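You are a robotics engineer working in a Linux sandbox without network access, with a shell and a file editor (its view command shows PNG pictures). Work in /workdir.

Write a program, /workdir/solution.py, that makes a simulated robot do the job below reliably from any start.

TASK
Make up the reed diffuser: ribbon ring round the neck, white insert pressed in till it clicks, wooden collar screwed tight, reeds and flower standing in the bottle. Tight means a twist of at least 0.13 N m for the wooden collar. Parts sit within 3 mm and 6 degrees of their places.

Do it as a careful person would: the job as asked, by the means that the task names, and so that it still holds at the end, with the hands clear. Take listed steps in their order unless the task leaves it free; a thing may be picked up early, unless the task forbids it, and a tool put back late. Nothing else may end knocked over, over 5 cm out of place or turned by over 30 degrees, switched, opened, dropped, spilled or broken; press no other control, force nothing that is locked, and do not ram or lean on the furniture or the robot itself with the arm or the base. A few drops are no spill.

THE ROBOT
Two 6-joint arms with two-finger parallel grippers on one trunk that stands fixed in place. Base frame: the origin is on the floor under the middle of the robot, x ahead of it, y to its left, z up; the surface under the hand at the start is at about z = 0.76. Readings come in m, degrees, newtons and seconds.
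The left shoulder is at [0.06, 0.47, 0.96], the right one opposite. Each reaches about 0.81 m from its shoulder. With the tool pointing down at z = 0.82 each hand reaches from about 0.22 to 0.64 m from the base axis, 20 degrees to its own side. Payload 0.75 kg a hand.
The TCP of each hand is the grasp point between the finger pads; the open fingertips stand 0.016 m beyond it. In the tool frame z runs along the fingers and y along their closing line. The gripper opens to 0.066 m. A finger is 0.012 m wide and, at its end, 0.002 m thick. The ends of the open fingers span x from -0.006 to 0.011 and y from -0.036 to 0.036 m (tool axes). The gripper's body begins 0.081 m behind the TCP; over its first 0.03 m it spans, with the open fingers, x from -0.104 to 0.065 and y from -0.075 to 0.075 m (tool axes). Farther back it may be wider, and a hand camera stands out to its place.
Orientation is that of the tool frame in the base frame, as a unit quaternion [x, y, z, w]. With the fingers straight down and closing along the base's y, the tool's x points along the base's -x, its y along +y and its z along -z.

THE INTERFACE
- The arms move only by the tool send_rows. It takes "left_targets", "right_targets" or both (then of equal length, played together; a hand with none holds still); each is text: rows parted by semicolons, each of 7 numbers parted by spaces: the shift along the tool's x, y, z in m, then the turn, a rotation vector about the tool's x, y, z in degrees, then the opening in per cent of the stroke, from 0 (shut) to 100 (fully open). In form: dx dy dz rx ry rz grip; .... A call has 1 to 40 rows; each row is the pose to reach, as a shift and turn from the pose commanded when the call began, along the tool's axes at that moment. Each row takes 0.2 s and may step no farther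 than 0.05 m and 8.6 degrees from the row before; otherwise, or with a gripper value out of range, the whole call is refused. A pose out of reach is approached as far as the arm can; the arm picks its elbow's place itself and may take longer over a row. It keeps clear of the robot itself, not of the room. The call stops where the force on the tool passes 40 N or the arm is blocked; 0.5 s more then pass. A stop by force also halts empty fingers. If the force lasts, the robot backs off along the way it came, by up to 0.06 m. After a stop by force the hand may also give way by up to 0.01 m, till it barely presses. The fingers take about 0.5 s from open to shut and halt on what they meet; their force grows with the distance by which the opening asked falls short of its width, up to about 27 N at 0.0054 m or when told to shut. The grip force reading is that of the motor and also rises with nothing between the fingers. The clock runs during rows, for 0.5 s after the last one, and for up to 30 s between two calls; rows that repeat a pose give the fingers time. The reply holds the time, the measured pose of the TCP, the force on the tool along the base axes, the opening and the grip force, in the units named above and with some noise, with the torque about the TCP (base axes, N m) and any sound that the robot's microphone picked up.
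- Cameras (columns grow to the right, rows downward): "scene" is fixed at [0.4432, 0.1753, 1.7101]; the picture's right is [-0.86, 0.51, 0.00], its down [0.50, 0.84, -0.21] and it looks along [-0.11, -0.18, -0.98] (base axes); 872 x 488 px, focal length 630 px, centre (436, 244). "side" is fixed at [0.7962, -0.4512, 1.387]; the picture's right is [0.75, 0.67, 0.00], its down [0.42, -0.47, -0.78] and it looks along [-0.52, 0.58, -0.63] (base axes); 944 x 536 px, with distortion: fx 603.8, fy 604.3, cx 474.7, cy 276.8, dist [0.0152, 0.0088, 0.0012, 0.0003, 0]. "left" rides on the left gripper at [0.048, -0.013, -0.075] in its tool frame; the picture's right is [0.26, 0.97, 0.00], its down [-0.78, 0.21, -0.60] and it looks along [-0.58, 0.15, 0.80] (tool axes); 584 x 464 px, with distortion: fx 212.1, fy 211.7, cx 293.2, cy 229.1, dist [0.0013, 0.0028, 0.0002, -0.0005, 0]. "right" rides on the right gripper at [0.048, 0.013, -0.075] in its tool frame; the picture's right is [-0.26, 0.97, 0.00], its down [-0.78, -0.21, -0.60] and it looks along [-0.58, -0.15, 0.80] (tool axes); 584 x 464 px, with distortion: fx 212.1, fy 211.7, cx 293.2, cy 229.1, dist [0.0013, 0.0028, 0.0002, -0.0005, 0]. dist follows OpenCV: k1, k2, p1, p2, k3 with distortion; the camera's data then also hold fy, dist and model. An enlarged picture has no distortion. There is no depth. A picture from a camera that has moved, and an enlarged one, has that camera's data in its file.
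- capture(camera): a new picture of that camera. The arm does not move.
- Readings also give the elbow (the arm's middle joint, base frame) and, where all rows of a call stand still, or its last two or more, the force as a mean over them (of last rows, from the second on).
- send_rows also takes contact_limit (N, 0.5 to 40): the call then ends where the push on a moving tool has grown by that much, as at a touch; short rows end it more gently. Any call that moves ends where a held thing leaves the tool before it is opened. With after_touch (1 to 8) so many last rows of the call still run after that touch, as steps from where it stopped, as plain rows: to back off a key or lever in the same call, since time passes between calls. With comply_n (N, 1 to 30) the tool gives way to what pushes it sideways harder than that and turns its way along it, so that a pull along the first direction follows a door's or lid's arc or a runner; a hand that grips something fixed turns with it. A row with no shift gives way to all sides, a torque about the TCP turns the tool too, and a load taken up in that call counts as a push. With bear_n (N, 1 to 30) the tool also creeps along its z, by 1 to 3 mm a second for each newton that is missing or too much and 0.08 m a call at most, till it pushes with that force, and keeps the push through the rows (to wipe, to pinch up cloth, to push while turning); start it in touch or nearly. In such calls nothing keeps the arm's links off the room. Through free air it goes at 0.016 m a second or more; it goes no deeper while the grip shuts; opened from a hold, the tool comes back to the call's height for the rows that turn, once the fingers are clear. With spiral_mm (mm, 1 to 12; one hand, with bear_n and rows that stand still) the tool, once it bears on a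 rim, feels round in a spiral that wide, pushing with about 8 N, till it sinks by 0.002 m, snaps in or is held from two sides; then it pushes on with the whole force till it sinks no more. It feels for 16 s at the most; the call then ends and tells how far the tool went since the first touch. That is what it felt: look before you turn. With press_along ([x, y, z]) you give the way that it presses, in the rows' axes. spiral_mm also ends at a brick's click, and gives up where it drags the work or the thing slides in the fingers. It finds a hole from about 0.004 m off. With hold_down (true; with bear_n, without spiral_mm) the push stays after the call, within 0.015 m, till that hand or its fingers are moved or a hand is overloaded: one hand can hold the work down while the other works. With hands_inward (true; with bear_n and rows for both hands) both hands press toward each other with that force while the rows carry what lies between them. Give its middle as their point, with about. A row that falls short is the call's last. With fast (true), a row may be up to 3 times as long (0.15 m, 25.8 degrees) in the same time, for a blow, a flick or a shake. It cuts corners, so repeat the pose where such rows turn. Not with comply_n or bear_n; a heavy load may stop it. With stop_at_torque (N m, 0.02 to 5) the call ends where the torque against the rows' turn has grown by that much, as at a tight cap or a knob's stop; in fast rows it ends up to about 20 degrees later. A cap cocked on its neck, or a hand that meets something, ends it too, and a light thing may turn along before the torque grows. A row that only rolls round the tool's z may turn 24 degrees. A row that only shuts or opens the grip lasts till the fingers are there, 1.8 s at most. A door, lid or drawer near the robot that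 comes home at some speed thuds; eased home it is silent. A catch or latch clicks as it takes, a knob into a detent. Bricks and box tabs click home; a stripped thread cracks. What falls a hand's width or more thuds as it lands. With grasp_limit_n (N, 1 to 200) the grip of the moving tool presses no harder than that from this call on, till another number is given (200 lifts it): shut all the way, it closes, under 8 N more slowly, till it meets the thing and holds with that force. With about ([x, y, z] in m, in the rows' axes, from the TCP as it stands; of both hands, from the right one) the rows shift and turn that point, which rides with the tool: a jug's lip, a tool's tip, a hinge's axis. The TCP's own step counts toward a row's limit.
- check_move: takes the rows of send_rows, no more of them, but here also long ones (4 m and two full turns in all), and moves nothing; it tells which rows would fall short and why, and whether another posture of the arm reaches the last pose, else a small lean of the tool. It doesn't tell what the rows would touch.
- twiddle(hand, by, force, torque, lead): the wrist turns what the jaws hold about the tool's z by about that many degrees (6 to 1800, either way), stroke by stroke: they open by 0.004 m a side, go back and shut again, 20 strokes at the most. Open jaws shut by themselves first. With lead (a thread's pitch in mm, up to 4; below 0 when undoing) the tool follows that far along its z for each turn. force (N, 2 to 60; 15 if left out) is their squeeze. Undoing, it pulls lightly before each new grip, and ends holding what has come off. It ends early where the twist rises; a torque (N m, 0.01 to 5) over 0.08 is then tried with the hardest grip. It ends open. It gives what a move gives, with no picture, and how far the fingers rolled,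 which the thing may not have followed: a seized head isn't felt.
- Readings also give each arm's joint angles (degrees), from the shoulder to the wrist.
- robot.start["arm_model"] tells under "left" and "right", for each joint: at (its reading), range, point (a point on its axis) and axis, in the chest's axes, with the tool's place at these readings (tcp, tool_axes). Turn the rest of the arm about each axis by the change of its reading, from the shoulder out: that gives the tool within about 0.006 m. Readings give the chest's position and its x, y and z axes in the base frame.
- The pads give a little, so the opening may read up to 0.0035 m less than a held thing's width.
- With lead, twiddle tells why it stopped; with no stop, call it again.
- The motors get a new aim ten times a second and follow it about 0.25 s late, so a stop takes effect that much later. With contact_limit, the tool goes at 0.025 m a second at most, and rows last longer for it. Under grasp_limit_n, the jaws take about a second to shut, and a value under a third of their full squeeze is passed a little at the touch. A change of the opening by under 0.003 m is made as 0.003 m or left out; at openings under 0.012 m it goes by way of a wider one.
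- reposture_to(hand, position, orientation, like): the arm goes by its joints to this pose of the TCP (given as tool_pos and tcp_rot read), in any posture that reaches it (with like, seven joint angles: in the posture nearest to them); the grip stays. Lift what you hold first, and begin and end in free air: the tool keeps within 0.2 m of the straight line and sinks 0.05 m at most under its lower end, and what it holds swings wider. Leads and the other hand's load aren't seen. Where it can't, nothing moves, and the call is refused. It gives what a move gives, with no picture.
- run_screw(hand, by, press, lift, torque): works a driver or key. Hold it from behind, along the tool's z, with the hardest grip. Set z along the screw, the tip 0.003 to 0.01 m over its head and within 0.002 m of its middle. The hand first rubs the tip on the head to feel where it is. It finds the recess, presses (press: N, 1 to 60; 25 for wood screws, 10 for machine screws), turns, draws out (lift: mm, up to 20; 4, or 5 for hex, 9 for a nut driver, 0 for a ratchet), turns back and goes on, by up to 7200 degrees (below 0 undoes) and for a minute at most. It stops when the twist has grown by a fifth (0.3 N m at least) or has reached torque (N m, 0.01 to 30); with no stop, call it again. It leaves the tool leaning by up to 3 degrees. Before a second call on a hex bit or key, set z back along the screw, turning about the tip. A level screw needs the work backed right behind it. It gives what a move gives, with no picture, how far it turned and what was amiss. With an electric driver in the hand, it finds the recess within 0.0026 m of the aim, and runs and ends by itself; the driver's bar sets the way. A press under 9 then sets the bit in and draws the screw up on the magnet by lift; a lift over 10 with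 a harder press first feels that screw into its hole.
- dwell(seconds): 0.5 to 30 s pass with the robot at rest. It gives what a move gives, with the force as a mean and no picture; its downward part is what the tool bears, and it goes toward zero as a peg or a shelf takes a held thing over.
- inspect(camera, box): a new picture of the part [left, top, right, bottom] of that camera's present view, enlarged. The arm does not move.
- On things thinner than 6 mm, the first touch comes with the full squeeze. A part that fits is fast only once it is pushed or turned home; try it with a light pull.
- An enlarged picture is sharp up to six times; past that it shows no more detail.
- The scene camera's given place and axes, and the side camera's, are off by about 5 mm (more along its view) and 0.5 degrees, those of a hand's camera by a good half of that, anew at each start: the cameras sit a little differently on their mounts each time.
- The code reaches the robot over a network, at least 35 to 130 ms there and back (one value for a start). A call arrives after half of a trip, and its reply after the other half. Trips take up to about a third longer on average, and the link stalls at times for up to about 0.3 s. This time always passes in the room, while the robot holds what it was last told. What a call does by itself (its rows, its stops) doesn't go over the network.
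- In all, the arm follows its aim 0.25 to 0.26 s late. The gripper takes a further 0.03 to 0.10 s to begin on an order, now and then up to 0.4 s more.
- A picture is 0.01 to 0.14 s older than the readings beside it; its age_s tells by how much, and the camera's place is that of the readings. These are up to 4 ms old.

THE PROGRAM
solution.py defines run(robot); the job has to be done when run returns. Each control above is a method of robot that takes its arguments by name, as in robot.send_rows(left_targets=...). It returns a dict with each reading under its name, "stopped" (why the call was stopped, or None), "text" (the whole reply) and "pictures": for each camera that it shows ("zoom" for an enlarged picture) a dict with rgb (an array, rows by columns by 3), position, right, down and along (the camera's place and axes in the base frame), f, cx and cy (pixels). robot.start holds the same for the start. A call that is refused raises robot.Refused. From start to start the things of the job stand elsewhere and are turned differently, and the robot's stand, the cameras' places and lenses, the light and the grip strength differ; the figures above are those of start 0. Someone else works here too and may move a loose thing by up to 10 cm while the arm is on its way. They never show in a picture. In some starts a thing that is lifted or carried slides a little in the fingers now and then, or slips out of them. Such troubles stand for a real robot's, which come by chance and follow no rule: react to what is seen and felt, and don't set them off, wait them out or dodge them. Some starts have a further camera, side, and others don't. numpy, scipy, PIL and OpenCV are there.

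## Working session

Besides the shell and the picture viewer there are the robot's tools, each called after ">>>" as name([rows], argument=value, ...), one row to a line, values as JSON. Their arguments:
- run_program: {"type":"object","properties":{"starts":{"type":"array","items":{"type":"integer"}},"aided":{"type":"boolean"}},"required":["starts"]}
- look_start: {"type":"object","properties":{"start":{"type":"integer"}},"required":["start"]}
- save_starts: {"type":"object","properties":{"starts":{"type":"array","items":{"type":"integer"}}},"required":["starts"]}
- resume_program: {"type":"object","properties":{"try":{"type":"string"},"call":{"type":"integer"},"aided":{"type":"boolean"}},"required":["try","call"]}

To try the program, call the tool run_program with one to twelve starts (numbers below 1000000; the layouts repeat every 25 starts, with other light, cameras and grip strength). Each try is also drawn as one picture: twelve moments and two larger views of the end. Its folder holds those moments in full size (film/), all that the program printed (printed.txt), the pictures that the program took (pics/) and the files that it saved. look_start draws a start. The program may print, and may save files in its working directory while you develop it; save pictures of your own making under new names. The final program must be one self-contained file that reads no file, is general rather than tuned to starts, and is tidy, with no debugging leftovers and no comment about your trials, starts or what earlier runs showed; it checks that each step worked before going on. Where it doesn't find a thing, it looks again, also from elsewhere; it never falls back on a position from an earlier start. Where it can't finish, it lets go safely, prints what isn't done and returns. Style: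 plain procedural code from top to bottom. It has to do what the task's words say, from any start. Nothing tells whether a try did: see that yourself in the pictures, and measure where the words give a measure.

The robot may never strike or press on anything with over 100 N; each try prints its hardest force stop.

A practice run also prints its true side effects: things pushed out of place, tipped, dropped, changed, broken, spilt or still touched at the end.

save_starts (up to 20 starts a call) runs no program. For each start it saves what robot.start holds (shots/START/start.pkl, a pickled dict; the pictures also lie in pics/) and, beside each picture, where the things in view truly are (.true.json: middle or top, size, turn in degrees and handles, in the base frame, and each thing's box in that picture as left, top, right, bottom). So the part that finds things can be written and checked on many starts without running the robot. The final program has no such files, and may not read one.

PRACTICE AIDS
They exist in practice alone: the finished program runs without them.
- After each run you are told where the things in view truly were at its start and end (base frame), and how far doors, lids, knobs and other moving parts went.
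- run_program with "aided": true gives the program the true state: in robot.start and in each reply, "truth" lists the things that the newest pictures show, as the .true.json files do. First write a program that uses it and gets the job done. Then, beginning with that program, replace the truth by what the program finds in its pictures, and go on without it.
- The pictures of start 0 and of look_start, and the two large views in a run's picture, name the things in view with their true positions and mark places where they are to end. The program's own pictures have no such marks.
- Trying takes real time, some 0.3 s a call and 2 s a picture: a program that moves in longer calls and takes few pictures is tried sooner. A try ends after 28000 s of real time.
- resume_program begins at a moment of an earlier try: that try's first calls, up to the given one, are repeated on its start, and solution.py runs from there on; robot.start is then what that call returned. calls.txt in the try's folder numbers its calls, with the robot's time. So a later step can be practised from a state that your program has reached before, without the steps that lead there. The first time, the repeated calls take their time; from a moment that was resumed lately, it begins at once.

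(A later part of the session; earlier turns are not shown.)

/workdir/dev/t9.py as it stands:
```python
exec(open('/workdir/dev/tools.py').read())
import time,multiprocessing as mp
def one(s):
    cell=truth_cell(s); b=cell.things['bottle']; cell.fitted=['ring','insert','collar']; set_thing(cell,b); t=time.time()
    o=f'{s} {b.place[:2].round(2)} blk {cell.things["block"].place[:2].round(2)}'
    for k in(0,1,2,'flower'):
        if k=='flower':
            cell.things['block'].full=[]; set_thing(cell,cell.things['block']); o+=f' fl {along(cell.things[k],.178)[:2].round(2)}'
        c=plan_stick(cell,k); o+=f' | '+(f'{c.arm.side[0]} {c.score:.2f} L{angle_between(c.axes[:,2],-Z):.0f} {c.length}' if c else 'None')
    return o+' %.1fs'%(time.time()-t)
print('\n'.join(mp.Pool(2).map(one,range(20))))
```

View /workdir/v/a.png

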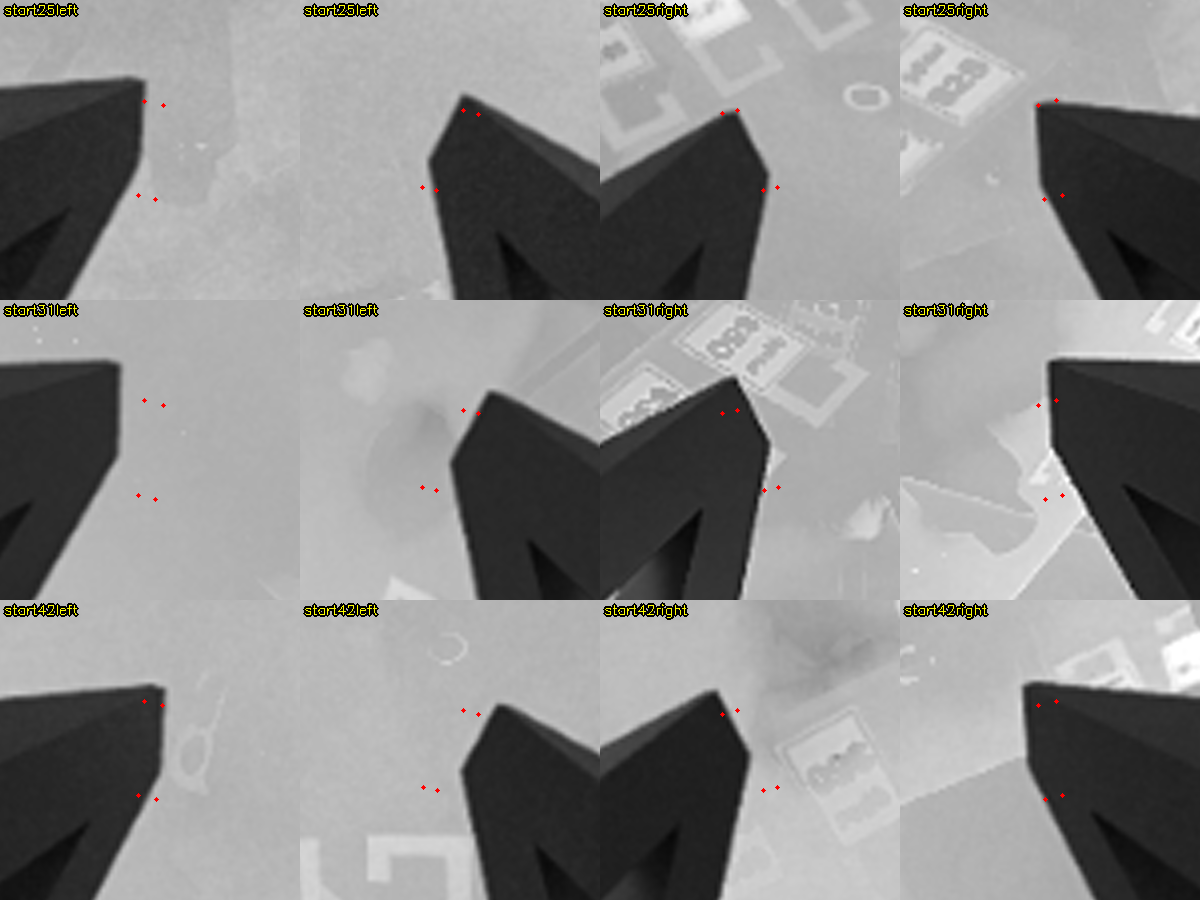

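```bash
cd /workdir && wc -l src/*.py && cat v/t9.py
```

```text
    82 src/p1_base.py
   320 src/p2_vision.py
    95 src/p2b_sticks.py
   348 src/p3_arm.py
   144 src/p4_plan.py
   315 src/p5_map.py
   425 src/p6_parts.py
   130 src/p7_insert.py
   177 src/p8_collar.py
   365 src/p9a_sticks.py
   168 src/p9b_job.py
  2569 total
exec(open('/workdir/dev/tools.py').read())
D=[]
for d in sorted(glob.glob('/workdir/runs/07[26]_start*')+glob.glob('/workdir/runs/06[37]_start*')):
    n=d.split('/')[-1]; V=views(n)
    cell=pickle.load(open(glob.glob(d+'/cell_s1_*')[0],'rb'))
    for arm in cell.arms:
        vs=[load(v) for v in V if v.cam==arm.side and v.call<45 and v.focal[0]<260]
        D.append(dict(n=n,side=arm.side,imgs=[v.image.mean(axis=2).astype('f2') for v in vs],focal=vs[0].focal,centre=vs[0].centre,mount=arm.mount,errors=arm.errors,opening=vs[0].opening))
pickle.dump(D,open('/workdir/v/tips.pkl','wb')); print(len(D))
T=[]
for d in [x for x in D if x['n'] in ('076_start42','076_start31','072_start25')]:
    im=np.max(d['imgs'],axis=0).astype('f4'); v=Record(eye=d['mount'][0],axes=d['mount'][1],focal=d['focal'],centre=d['centre'])
    print(d['n'],d['side'],len(d['imgs']),d['opening'],np.round(d['errors'][11:14]*1000,1),np.round(d['errors'][14:]*57.3,2),np.round(d['mount'][0]*1000,1))
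    for s in (-1,1):
        P=project(v,np.array([[x,s*y,0.016] for x in (-0.006,0.006) for y in (0.033,0.035)])); c=P.mean(0)
        k=4; w=cv2.warpAffine(np.clip(im*170,0,255).astype('u1'),np.array([[k,0,150-c[0]*k],[0,k,150-c[1]*k]],float),(300,300),flags=cv2.INTER_CUBIC); w=cv2.cvtColor(w,cv2.COLOR_GRAY2BGR)
        for p in P: cv2.circle(w,tuple(np.round((p-c)*k+150).astype(int)),2,(0,0,255),-1)
        T.append(label(w,d['n'][4:]+d['side']))
cv2.imwrite('/workdir/v/a.png',np.vstack([np.hstack(T[i:i+4]) for i in range(0,12,4)]))
```

```bash
cd /workdir && cat src/p3_arm.py && cat src/p5_map.py
```

```text
# ---------------------------------------------------------------- the arms

UPPER_ARM, FOREARM, HAND = np.array([0.0595, 0, 0.3]), 0.3, 0.1997
STROKE, FINGERTIP = 0.066, 0.016
# The joint ranges in use keep the elbow and the wrist away from their straight positions.
LOWEST, HIGHEST = np.array([-170, -80, 22, -170, 20, -170]), np.array([170, 68, 150, 170, 118, 170])
RAISE = np.array([0, -1.0, 0, 0, 0, 0])
# An arm's errors, by their usual size: joint offsets, lean and shift of its foot, shift and turn of its camera.
ARM_ERRORS = np.array([2.0, 1.2, 1.2, 3.0, 2.0, 2.5] + [0.008] * 2 + [0.003] * 3 + [0.0025] * 3 + [0.005] * 3)
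NO_ERRORS = 0 * ARM_ERRORS


def make_arm(start, side):
    sign = 1 if side == "right" else -1
    arm = Record(side=side, mirror=np.array([sign, 1, 1, sign, 1, sign]), errors=NO_ERRORS.copy(),
                 shoulder=np.array([0.06, -0.47 * sign, 0.96]), grip=100.0, load=None, adrift=True)
    take_readings(arm, start)
    eye, axes = camera_frame(start["pictures"][side])
    arm.mount = (eye - arm.read_place) @ arm.read_axes, arm.read_axes.T @ axes
    arm.aim = arm.joints
    return arm


def camera_frame(picture):
    axes = np.stack([picture["right"], picture["down"], picture["along"]], axis=1)
    return np.asarray(picture["position"]), Rotation.from_matrix(axes).as_matrix()


def take_readings(arm, reply):
    arm.joints = np.delete(reply[arm.side + "_joint angles"], 2)
    arm.read_place = np.array(reply[arm.side + "_tool_pos"])
    arm.read_axes = Rotation.from_quat(reply[arm.side + "_tcp_rot"]).as_matrix()
    arm.opening = reply[arm.side + "_opening"]
    arm.force = np.array(reply[arm.side + "_wrist_force"])


def links(arm, joints, errors=None):
    """Elbow, wrist, TCP and tool axes for joint readings, with the arm's known errors."""
    errors = arm.errors if errors is None else errors
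    q = np.moveaxis((joints + errors[:6]) * arm.mirror, -1, 0)
    foot = spin([errors[6], errors[7], 0]) @ turn(2, q[0])
    fore = foot @ turn(1, q[1] + q[2])
    axes = fore @ turn(2, q[3]) @ turn(1, q[4]) @ turn(2, q[5])
    elbow = arm.shoulder + errors[8:11] + foot @ turn(1, q[1]) @ UPPER_ARM
    wrist = elbow + FOREARM * fore[..., 2]
    return elbow, wrist, wrist + HAND * axes[..., 2], axes


def joints_for(arm, place, axes):
    """Joint readings that put the tool truly at these poses; nan where they are out of reach."""
    lean = spin([arm.errors[6], arm.errors[7], 0])
    wrist = (place - HAND * axes[..., 2] - arm.shoulder - arm.errors[8:11]) @ lean
    upper, crook = norm(UPPER_ARM), np.degrees(np.arctan2(UPPER_ARM[0], UPPER_ARM[2]))
    cosine = (norm(wrist) ** 2 - upper ** 2 - FOREARM ** 2) / (2 * upper * FOREARM)
    bend = np.arccos(np.where(np.abs(cosine) < 1, cosine, np.nan))
    rise = np.arctan2(norm(wrist[..., :2]), wrist[..., 2]) - np.arctan2(FOREARM * np.sin(bend), upper + FOREARM * cosine)
    q0, q1, q2 = heading(wrist), np.degrees(rise) - crook, np.degrees(bend) + crook
    m = np.swapaxes(lean @ turn(2, q0) @ turn(1, q1 + q2), -1, -2) @ axes
    hand = np.degrees([np.arctan2(m[..., 1, 2], m[..., 0, 2]), np.arccos(np.clip(m[..., 2, 2], -1, 1)),
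                       np.arctan2(m[..., 2, 1], -m[..., 2, 0])])
    return np.stack([q0, q1, q2, *hand], axis=-1) * arm.mirror - arm.errors[:6]


def range_left(joints):
    """Degrees to the nearest end of a joint's range; below 0 where a posture can't be taken."""
    return np.nan_to_num(np.minimum(joints - LOWEST, HIGHEST - joints).min(axis=-1), nan=-99)


def tool_axes(bearing, lean, roll=0.0):
    """Tool axes with the fingers down, then leaning toward a bearing; at roll 180 the camera is on top."""
    return turn(2, bearing) @ turn(1, 180 - np.asarray(lean, float)) @ turn(2, roll)


def true_frame(arm, joints, place, axes, errors):
    """Where a frame that rides on the tool truly is, when it reads as place and axes."""
    read_place, read_axes = links(arm, joints, NO_ERRORS)[2:]
    true_place, true_axes = links(arm, joints, errors)[2:]
    change = true_axes @ np.swapaxes(read_axes, -1, -2)
    return true_place + (change @ (place - read_place)[..., None])[..., 0], change @ axes


def tool_pose(arm):
    return true_frame(arm, arm.joints, arm.read_place, arm.read_axes, arm.errors)


def camera_on_tool(arm, place, axes, errors):
    return place + axes @ (arm.mount[0] + errors[11:14]), axes @ spin(errors[14:17]) @ arm.mount[1]


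def exact_joints(arm):
    """The joint readings, refined by the finer reading of the tool's pose."""
    joints = joints_for(arm, *tool_pose(arm))
    return joints if np.all(np.abs(joints - arm.joints) < 1) else arm.joints


def carried(arm, pose=None):
    """The thing in a hand, in the base frame."""
    place, axes = pose or tool_pose(arm)
    return Record(name=arm.load.name, place=place + axes @ arm.load.place, axes=axes @ arm.load.axes)


def hold(arm, thing):
    place, axes = tool_pose(arm)
    arm.load = Record(name=thing.name, place=(thing.place - place) @ axes, axes=axes.T @ thing.axes)


# ---------------------------------------------------------------- moving

def note_reply(cell, arm, reply):
    """Take a reply's readings. A stop leaves the commanded pose unknown."""
    for each in cell.arms:
        take_readings(each, reply)
    cell.clicked |= "snap" in reply["text"] or "click" in reply["text"]
    if reply["stopped"]:
        arm.aim, arm.adrift = arm.joints, True
    dbg_reply(cell, arm, reply)  #DBG
    return reply


def send(cell, arm, path, **options):
    """Play a list of joint postures, one for each row."""
    for first in range(0, len(path), 40):
        part = np.array(path[first:first + 40], float)
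        origin, frame = links(arm, arm.aim, NO_ERRORS)[2:]
        places, axes = links(arm, part, NO_ERRORS)[2:]
        rows = np.c_[(places - origin) @ frame, Rotation.from_matrix(frame.T @ axes).as_rotvec(degrees=True),
                     np.full(len(part), arm.grip)]
        text = ";".join(" ".join(f"{value:.6f}" for value in row) for row in rows)
        reply = cell.robot.send_rows(**{arm.side + "_targets": text}, **options)
        arm.aim = part[-1]
        if note_reply(cell, arm, reply)["stopped"]:
            break
    return reply


def paced(arm, corners, pace=1.0):
    """Rows along a joint path that ease in and out at each corner."""
    rows = []
    for a, b in zip(corners, corners[1:]):
        fine = line(a, b, 60)
        places, axes = links(arm, fine, NO_ERRORS)[2:]
        turns = np.degrees(Rotation.from_matrix(np.swapaxes(axes[:-1], 1, 2) @ axes[1:]).magnitude())
        effort = np.max([norm(np.diff(places, axis=0)) / 0.042, turns / 8, np.abs(np.diff(fine, axis=0)).max(1) / 10], 0)
        effort = np.r_[0, np.cumsum(effort + 1e-9)] / pace
        speeds = np.array([0.4])
        while speeds.sum() < effort[-1]:
            count = np.arange(1, len(speeds) + 2)
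            speeds = np.minimum(1, 0.4 * np.minimum(count, count[::-1]))
        shares = np.interp(np.cumsum(speeds) / speeds.sum() * effort[-1], effort, np.linspace(0, 1, 60))
        rows += [a + share * (b - a) for share in shares]
    return rows


def follow(cell, arm, path, **options):
    reply = send(cell, arm, path, **options)
    if reply["stopped"]:
        raise RuntimeError(f"the {arm.side} hand was {reply['stopped']}")


def shift_joints(cell, arm, change, pace=0.6):
    follow(cell, arm, paced(arm, [arm.aim, arm.aim + change], pace))


def slide(cell, arm, shift, step=0.012):
    """Shift the commanded pose along a straight line, as far as it is in reach."""
    place, axes = links(arm, arm.aim)[2:]
    path = joints_for(arm, line(place, place + shift, int(norm(shift) / step) + 2)[1:], axes)
    path = path[np.cumprod(range_left(path) > -4, dtype=bool)]
    if len(path):
        follow(cell, arm, path)


def anchor(cell, arm):
    """Give the arm an absolute command in free air, so that its commanded pose is known again."""
    place, axes = links(arm, arm.aim, NO_ERRORS)[2:]
    try:
        reply = cell.robot.reposture_to(hand=arm.side, position=place.tolist(), like=np.insert(arm.aim, 2, 0).tolist(),
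                                        orientation=Rotation.from_matrix(axes).as_quat().tolist())
    except cell.robot.Refused:
        return
    arm.adrift = False
    note_reply(cell, arm, reply)


def set_grip(cell, arm, width, force=200):
    arm.grip = float(np.clip(100 * width / STROKE, 0, 100))
    send(cell, arm, [arm.aim], grasp_limit_n=force)


def landing(arm, joints, point, height):
    """The posture in which the shoulder alone has brought a point of the tool to a height."""
    for _ in range(4):
        places, axes = links(arm, np.array([joints, joints + RAISE]))[2:]
        here, above = (places + axes @ point)[:, 2]
        joints = joints + RAISE * (height - here) / (above - here)
    return joints


def point_at(arm, joints, point):
    place, axes = links(arm, joints)[2:]
    return place + axes @ point


def point_now(arm, point):
    return point_at(arm, exact_joints(arm), point)


def stroke(cell, arm, change, moving):
    """Correct some joints by backing them off and bringing them in from the same side as always.

    Friction makes small moves erratic, but a stroke of a few degrees always ends equally short.
    """
    back = np.array([2.0, 2.5, 3.5, 2.0, 2.0, 2.0]) * moving
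    heights = links(arm, arm.aim + np.eye(6))[2][:, 2] - links(arm, arm.aim)[2][2]
    back *= np.where(heights > 0.0005, 1, -1)
    goal = arm.aim + change
    out = paced(arm, [arm.aim, goal + back], 2.0 if np.abs(change).max() < 1 and moving[1] == 0 else 1.0)
    follow(cell, arm, out + out[-1:] + ([goal + back / 2] if moving[:3].any() else []) + [goal])


def line_up(cell, arm, point, place, axes, tolerance, skew=1.5):
    """Set the joints so that lowering the shoulder alone brings the tool to axes and its point to place."""
    goal, hover = joints_for(arm, place - axes @ point, axes), point_now(arm, point)[2]
    if range_left(goal) < -6:
        raise RuntimeError(f"the {arm.side} hand can't reach far enough")
    for attempt in range(30):
        now = exact_joints(arm)
        joints = landing(arm, now, point, place[2])
        miss = place - point_at(arm, joints, point)
        twist = np.degrees(Rotation.from_matrix(axes @ links(arm, joints)[3].T).as_rotvec())
        askew = norm(twist * [1, 1, 0.3]) > skew * (1 + attempt / 10)
        dbg("   line_up", np.round(miss * 1000, 1), np.round(twist, 1))  #DBG
        if norm(miss) < tolerance * (1 + attempt / 30) and not askew:
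            return
        if askew or norm(miss) > 0.004:
            moving = np.array([1, 0, 1, 1, 1, 1])
            after = now + (goal - joints) * moving
            if point_at(arm, after, point)[2] < hover - 0.002:
                after, moving[1] = landing(arm, after, point, hover), 1
            stroke(cell, arm, after - now, moving)
        else:
            used = np.eye(6)[[1, 3, 4]]
            slopes = point_at(arm, joints + used, point) - point_at(arm, joints, point)
            change = np.linalg.solve(slopes @ slopes.T + 1e-7 * np.eye(3), slopes @ miss) @ used
            moving = np.array([0, 0, 0, 1, 1, 0])
            stroke(cell, arm, change * moving * (0.4 + 0.6 * ramp(norm(miss), 0.001, 0.003)), moving)
    raise RuntimeError(f"the {arm.side} hand doesn't settle")


def lower(cell, arm, point, height, slack=0.0015):
    """Lower a point of the tool to a height with the shoulder alone, which keeps it on a true arc.

    The shoulder sags below its aim by the same angle all the way, until something bears the hand;
    then it eases off. Gives by how much the point has stayed too high.
    """
    joints = exact_joints(arm)
    free = (joints - arm.aim)[1] - 1.5
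    for _ in range(25):
        here = point_at(arm, joints, point)[2]
        if here < height + slack:
            break
        drop = max(0.9 * (here - height) - 0.005, min(0.7 * (here - height), 0.004), 0.0015)
        change = landing(arm, joints, point, here - drop) - joints
        shift_joints(cell, arm, change, 0.4)
        before, joints = joints, exact_joints(arm)
        sag = (joints - arm.aim)[1]
        if (joints - before)[1] > 0.6 * change[1]:
            free = max(free, sag)
        if sag < free - 1.2:
            dbg("   borne", round(free, 2), round(sag, 2), round((point_at(arm, joints, point)[2] - height) * 1000, 1))  #DBG
            shift_joints(cell, arm, RAISE * (free - sag + 0.2))
            break
    return point_at(arm, joints, point)[2] - height


def trail(arm, point):
    """How far a point of the tool is above where it is commanded."""
    return point_now(arm, point)[2] - point_at(arm, arm.aim, point)[2]


def shift_aim(cell, arm, point, rise):
    follow(cell, arm, [landing(arm, arm.aim, point, point_at(arm, arm.aim, point)[2] + rise)] * 2)


def sink(cell, arm, point, height):
    """Lower a point of the tool by its last millimetres, pressing with a few newtons at most on what it meets."""
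    free = trail(arm, point)
    while point_now(arm, point)[2] > height + 0.0004 and trail(arm, point) < free + 0.0035:
        shift_aim(cell, arm, point, -np.clip(0.5 * (point_now(arm, point)[2] - height), 0.0009, 0.0018))
        dbg("   creep", np.round((point_now(arm, point)[2] - height) * 1000, 1))  #DBG
    shift_aim(cell, arm, point, max(trail(arm, point) - free, 0) + 0.001)


def feel_down(cell, arm, point, height, step):
    """Lower a point of the tool in short steps. Gives whether it got to the height without being borne on the way."""
    free = [trail(arm, point)]
    while point_now(arm, point)[2] > height + step / 2:
        before = point_now(arm, point)[2]
        shift_aim(cell, arm, point, -step)
        dbg("   feel", np.round(1000 * np.array([point_now(arm, point)[2] - TABLE, trail(arm, point), np.median(free)]), 1), arm.force[2])  #DBG
        if trail(arm, point) > np.median(free) + 0.005 + step:
            return False
        if point_now(arm, point)[2] < before - 0.6 * step:
            free.append(trail(arm, point))
    return True


def swivel(cell, arm, point, place, tolerance=0.002):
    """Bring a point of the tool toward a place with the waist alone, which leaves its height as it is."""
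    way = unit(point_at(arm, arm.joints + np.eye(6)[0], point) - point_at(arm, arm.joints, point))
    for _ in range(4):
        miss = (place - point_now(arm, point)) @ way
        if abs(miss) < tolerance:
            break
        degrees = np.degrees(miss / norm((place - arm.shoulder)[:2]))
        follow(cell, arm, list(line(arm.aim, arm.aim + np.eye(6)[0] * degrees, 7)[1:]))


def wrist_turn(cell, arm, point, rotation, shift):
    """Turn the tool about one of its points and shift that sideways, with the waist and the wrist. Its height follows."""
    joints, used = exact_joints(arm), 0.1 * np.eye(6)[[0, 3, 4, 5]]
    moves = (point_at(arm, joints + used, point) - point_at(arm, joints, point))[:, :2]
    turns = Rotation.from_matrix(links(arm, joints + used)[3] @ links(arm, joints)[3].T).as_rotvec()
< truncated lines 326-381 >
...e.size[0] else None
    if box:
        picture = cell.robot.inspect(camera=camera, box=box)["pictures"]["zoom"]
    else:
        picture = cell.robot.capture(camera=camera)["pictures"][camera]
    if arm:
        eye, axes = camera_frame(picture)
        arm.read_axes = axes @ arm.mount[1].T
        arm.read_place = eye - arm.read_axes @ arm.mount[0]
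        wide = lens(cell, arm)
    view = make_view(picture, wide.eye, wide.axes)
    view.arm = arm
    view.screens = np.vstack([placed(finger_beads(each.opening), *tool_pose(each)) if each is arm else arm_now(each)
                              for each in cell.arms])
    dbg_look(cell, view)  #DBG
    return view


def refit(cell, view, thing, screens=(), **options):
    """Fit a thing in a view, leaving out what the arms and the given things hide."""
    screens = np.vstack([view.screens, thing_beads(screens)])
    found = fit(view, thing, hidden=lambda points: behind(view.eye, points, screens), **options)
    found.good = found.match >= GOOD_MATCH[thing.name] and found.count >= 25
    dbg_fit(cell, view, found)  #DBG
    return found


def others_than(cell, name):
    held = [carried(arm) for arm in cell.arms if arm.load is not None]
    return [thing for thing in list(cell.things.values()) + held if thing.name not in (name, "bag", "reed", "reeds", "flower")]


def face_bow(view, ring):
    """Turn a fitted ring so that its bow lies on its -y side."""
    yaws = np.arange(0, 360, 5)
    bows = BOW @ np.swapaxes(turn(2, yaws), 1, 2)
    shown = ~crosses((view.eye - ring.place) @ ring.axes, bows.reshape(-1, 3), [(0.021, 0, 0.009)], np.inf)
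    rgb = sample(view.image, project(view, ring.place + bows @ ring.axes.T))
    pink = ramp(rgb @ PINK / np.maximum(rgb[..., 1], 0.1), 0.15, 0.5) - 0.3
    ring.axes = ring.axes @ turn(2, yaws[np.argmax(np.sum(pink * shown.reshape(pink.shape), axis=1))])
    return ring


def locate(cell, view, name, near, radius, lean=1.0):
    """A thing's pose within radius of a place, and at about its height, or None."""
    size = radius + (0.09 if name == "block" else 0.045)
    screens = others_than(cell, name) if lean < 2 else ()
    guesses = spot(view, name, table_grid(near[:2] - size, near[:2] + size), near[2])
    for guess in guesses + [Record(name=name, place=near, axes=np.eye(3))] * (radius < 0.02):
        if np.abs(guess.place - near)[:2].max() < radius:
            found = refit(cell, view, guess, screens, reach=0.014 if name == "block" else 0.006, lean=lean)
            if found.count:
                found = refit(cell, view, Record(name=name, place=found.place, axes=turn(2, heading(found.axes[:, 0]))),
                              screens, reach=0.0025, lean=lean)
            if found.good and abs(found.place[2] - near[2]) < 0.02 + 0.1 * norm(found.place - view.eye):
                return face_bow(view, found) if name == "ring" else found
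    return None


def on_table(view, found, base=TABLE):
    """A fitted thing, set upright and slid along its line of sight to stand on the table, or at another height."""
    middle = 0.5 * (BLOCK[2] if found.name == "block" else STACK[found.name][-1][2])
    sight = found.place + middle * found.axes[:, 2] - view.eye
    place = view.eye + sight * (base + middle - view.eye[2]) / sight[2] - middle * Z
    return Record(name=found.name, place=place, axes=turn(2, heading(found.axes[:, 0])))


def add_sighting(cell, view, found, thing):
    """Keep where a camera saw the middle of a thing, for the calibration."""
    middle = 0.5 * STACK[thing.name][-1][2]
    local = (found.place + middle * found.axes[:, 2] - view.eye) @ view.axes
    pixel = norm(local) / view.focal[0]
    deep = norm(local) * (0.004 + 0.6 * pixel / (2 * STACK[thing.name][0][0]))
    spread = np.eye(3) * (0.0005 ** 2 + (0.4 * pixel) ** 2) + np.outer(unit(local), unit(local)) * deep ** 2
    arm = view.arm
    cell.sightings.append(Record(arm=arm, thing=thing, middle=middle, local=local,
                                 weight=np.linalg.cholesky(np.linalg.inv(spread * (4 if thing.name == "bottle" else 1))).T,
                                 reading=(arm.joints, arm.read_place, arm.read_axes) if arm else None))


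def calibrate(cell):
    """Find the errors of the arms and cameras, and the places of things, that agree best with all sightings."""
    things = list({id(seen.thing): seen.thing for seen in cell.sightings}.values())
    spreads = np.r_[ARM_ERRORS, ARM_ERRORS, SCENE_ERRORS]
    groups = []
    for index, arm in enumerate(cell.arms + [None]):
        own = [seen for seen in cell.sightings if seen.arm is arm]
        if own:
            groups.append(Record(
                arm=arm, errors=slice(index * len(ARM_ERRORS), (index + 1) * len(ARM_ERRORS)),
                which=[[id(thing) for thing in things].index(id(seen.thing)) for seen in own],
                height=np.array([seen.thing.place[2] + seen.middle for seen in own]),
                local=np.array([seen.local for seen in own]), weight=np.array([seen.weight for seen in own]),
                reading=[np.array(part) for part in zip(*[seen.reading for seen in own])] if arm else None))

    def misfit(values):
        errors, places = values[:len(spreads)] * spreads, values[len(spreads):].reshape(-1, 2) * 0.01
        parts = [values[:len(spreads)]]
        for group in groups:
            own = errors[group.errors]
            eye, axes = camera_on_tool(group.arm, *true_frame(group.arm, *group.reading, own), own) if group.arm \
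                else scene_pose(cell, own)
            local = ((np.c_[places[group.which], group.height] - eye)[:, None] @ axes)[:, 0]
            off = (group.weight @ (local - group.local)[..., None])[..., 0]
            size = np.maximum(norm(off), 1e-6)[:, None]
            parts.append((off / size * np.sqrt(np.log1p((size / softness) ** 2)) * softness).ravel())
        return np.concatenate(parts)

    values = np.r_[np.r_[cell.arms[0].errors, cell.arms[1].errors, cell.scene_errors] / spreads,
                   np.ravel([thing.place[:2] for thing in things]) / 0.01]
    for softness in (12, 2.5):
        values = least_squares(misfit, values, max_nfev=12).x
    errors = values[:len(spreads)] * spreads
    cell.arms[0].errors, cell.arms[1].errors, cell.scene_errors = np.split(errors, [len(ARM_ERRORS), 2 * len(ARM_ERRORS)])
    for thing, place in zip(things, values[len(spreads):].reshape(-1, 2) * 0.01):
        thing.place = np.r_[place, thing.place[2]]
    dbg_calibration(cell, misfit(values)[len(spreads):].reshape(-1, 3))  #DBG


def set_thing(cell, thing):
    """Put a thing on the map. The bottle takes along what is fitted to it, and the block the reeds in its holes."""
    cell.things[thing.name] = thing
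    if thing.name == "bottle":
        for name in cell.fitted:
            cell.things[name] = Record(name=name, place=thing.place + SEAT[name] * Z, axes=np.eye(3))
    if thing.name == "block":
        for index, hole in enumerate(REED_HOLES):
            cell.things.pop(index, None)
            if index in thing.full:
                cell.things[index] = Record(name="reed", place=thing.place + thing.axes @ hole + 0.004 * Z, axes=np.eye(3))


def full_holes(cell, view, block):
    """The holes of the block in which a reed stands, or may stand unseen."""
    full = []
    for index, hole in enumerate(REED_HOLES):
        a, b = block.place + block.axes @ hole + np.outer([0.05, REED], Z)
        points = line(a, b, 12)
        shown = ~behind(view.eye, points, view.screens) & in_view(view, project(view, points))
        if shown.mean() < 0.5 or trace(view, "reed", a, b, 0.003, 0.006).match > 0.3:
            full.append(index)
    return full


def locate_stick(cell, arm, view, name):
    """A stick that lies on the table, sought in a wide view and checked in an enlarged one; None if there is none."""
    for guess in spot_sticks(view, name, table_grid((0.1, -0.52), (0.8, 0.48))):
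        found = refit_stick(look(cell, arm, along(guess, [0, STEM + HEAD]), 0.035), guess, 0.015)
        if found:
            return found
    return None


def note_bag(cell, view):
    """The gift bag is the one tall thing near the work; its teal bow gives it away."""
    pixels = project(view, cell.bag_grid)
    rgb = sample(view.image, pixels)
    cell.bag_votes += [(rgb[..., 2] > 1.5 * rgb[..., 0] + 0.08) & (rgb[..., 1] > 1.3 * rgb[..., 0]), in_view(view, pixels)]
    score = cv2.blur(cell.bag_votes[0] / (cell.bag_votes[1] + 0.5), (7, 7))
    if score.max() > 0.2:
        place = cell.bag_grid.reshape(-1, 3)[np.argmax(score)]
        cell.things["bag"] = Record(name="bag", place=np.array([place[0] + 0.03, place[1], TABLE]), axes=np.eye(3))


def find_round_or_block(cell, arm, view, name, base=TABLE):
    """A thing that stands at a height, sought in a wide view and fitted in an enlarged one; None if there is none."""
    for guess in spot(view, name, table_grid(), base):
        if name in HOLE and "bottle" in cell.things and behind(view.eye, guess.place[None], beads(along(cell.things["bottle"], 0.11), 0.02))[0]:
            continue
        top = {"bottle": 0.1, "block": REED}.get(name, 0) * Z
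        close = look(cell, arm, guess.place + [0 * Z, top], 0.09 if name == "block" else 0.05)
        seen = locate(cell, close, name, guess.place, 0.012, lean=2.0)
        if seen:
            found = on_table(close, seen, base)
            if name == "block":
                found.full = full_holes(cell, close, found)
            elif not cell.calibrated:
                add_sighting(cell, close, seen, found)
            return found
    return None


def survey(cell, names, arm=None):
    """Look for things all over the table, from the scene camera or a hand's, and map them. Gives those not found."""
    view, missing = look(cell, arm), []
    for name in names:
        known = cell.things.pop(name, None)
        found = locate_stick(cell, arm, view, name) if name in BARE else find_round_or_block(cell, arm, view, name)
        for part in ("collar", "ring"):
            if name == "bottle" and not found and part in cell.fitted:
                found = find_round_or_block(cell, arm, view, part, TABLE + SEAT[part])
                found = found and Record(name=name, place=found.place - SEAT[part] * Z, axes=np.eye(3))
        if found:
            set_thing(cell, known if name in STACK and known and norm(found.place - known.place) < 0.003 else found)
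        else:
            missing.append(name)
        dbg("   survey", name, found and found.place, found and getattr(found, "full", ""))  #DBG
    return missing


def viewpoints(cell, arm, targets, count):
    """Postures high over the table, as unlike each other as can be, from which a hand's camera sees the targets."""
    random, tries = cell.random, 1500
    place = np.c_[random.uniform(0.2, 0.48, tries), targets[:, 1].mean() + random.uniform(-0.3, 0.3, tries),
                  random.uniform(1.0, 1.14, tries)]
    over = random.random(tries) < 0.4
    axes = tool_axes(heading(place - arm.shoulder) + random.uniform(-45, 45, tries),
                     np.where(over, random.uniform(25, 85, tries), random.uniform(0, 40, tries)),
                     180 * over + random.uniform(-80, 80, tries))
    joints = joints_for(arm, place, axes)
    joints = joints[(range_left(joints) > 4) & (np.abs(joints[:, 3]) < 90)][:400]
    hand = hand_beads(arm.opening, arm.load)
    centres, _ = arm_beads(arm, joints, hand)
    joints = joints[(clearance(arm, joints, hand, obstacles(cell, arm)) > 0.055) & (centres[..., 0].max(axis=1) < 0.56)]
    seen = []
    for pose in zip(*links(arm, joints)[2:]):
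        view = lens(cell, arm, pose)
        free = ~behind(view.eye, targets, placed(finger_beads(arm.opening) + [0, 0, 0, 0.008], *pose))
        seen.append(np.sum(free & in_view(view, project(view, targets), 50) & (ray(view, project(view, targets))[:, 2] < -0.55)))
    joints = joints[np.array(seen) >= min(np.percentile(seen, 70), 3)]
    scale = np.array([2, 2, 2, 1, 1.5, 0.6])
    chosen = [joints[np.argmin(norm((joints - arm.joints) * scale))]]
    while len(chosen) < count:
        chosen.append(joints[np.argmax(norm((joints[:, None] - np.array(chosen)) * scale).min(axis=1))])
    return sorted(chosen, key=lambda posture: posture[5])


def calibrate_arm(cell, arm):
    """Look at the mapped parts from several postures and learn where this arm and its camera truly are."""
    names = [name for name in LANDMARKS if name in cell.things]
    for joints in viewpoints(cell, arm, np.array([cell.things[name].place for name in names]), 7):
        travel(cell, arm, joints, margin=0.05)
        view = look(cell, arm)
        note_bag(cell, view)
        for name in names:
            thing = cell.things[name]
            if in_view(view, project(view, thing.place), 15):
                found = locate(cell, view, name, thing.place, 0.06, lean=3.0)
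                if found:
                    add_sighting(cell, view, found, thing)
        calibrate(cell)
    park(cell, arm)


def search(cell, names):
    """Map things afresh: from the scene camera, and what that doesn't find from the hands' cameras. Gives the lost ones."""
    for arm in cell.arms:
        park(cell, arm)
    missing = survey(cell, names)
    for arm in [arm for arm in cell.arms if arm.load is None]:
        targets = np.array([[x, y * np.sign(arm.shoulder[1]), TABLE] for x in (0.3, 0.5) for y in (0, 0.25)])
        for joints in viewpoints(cell, arm, targets, 3) if missing else ():
            if missing:
                travel(cell, arm, joints, margin=0.05)
                missing = survey(cell, missing, arm)
        park(cell, arm)
    return missing


def make_cell(robot):
    grid = table_grid((0.45, -0.45), (0.85, 0.45))[::6, ::6] + 0.99 * Z
    return Record(robot=robot, cameras=robot.start["pictures"], arms=[make_arm(robot.start, side) for side in ("left", "right")],
                  random=np.random.default_rng(0), things={}, fitted=[], sightings=[], scene_errors=np.zeros(6),
                  variety=0.0, calibrated=False, clicked=False, screwed=0, reeds=0, lean=0 * Z,
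                  cloth=None, bag_grid=grid, bag_votes=np.zeros((2,) + grid.shape[:2]))


def get_ready(cell):
    """Clear the scene camera's view, calibrate both arms and map the table."""
    for arm in cell.arms:
        slide(cell, arm, max(1.12 - arm.read_place[2], 0) * Z, 0.03)
        travel(cell, arm, rest_posture(arm))
    view = look(cell)
    note_bag(cell, view)
    cell.cloth = cv2.blur(level_masks(view, table_grid(), TABLE).cloth, (9, 9))
    survey(cell, LANDMARKS + ("block",))
    for arm in cell.arms:
        calibrate_arm(cell, arm)
    cell.calibrated = True
    missing = search(cell, ("bottle", "ring", "insert", "collar", "block", "flower"))
    if "bottle" in missing:
        raise RuntimeError("the bottle isn't to be seen")
    cell.reeds = sum(thing.name == "reed" for thing in cell.things.values())
```

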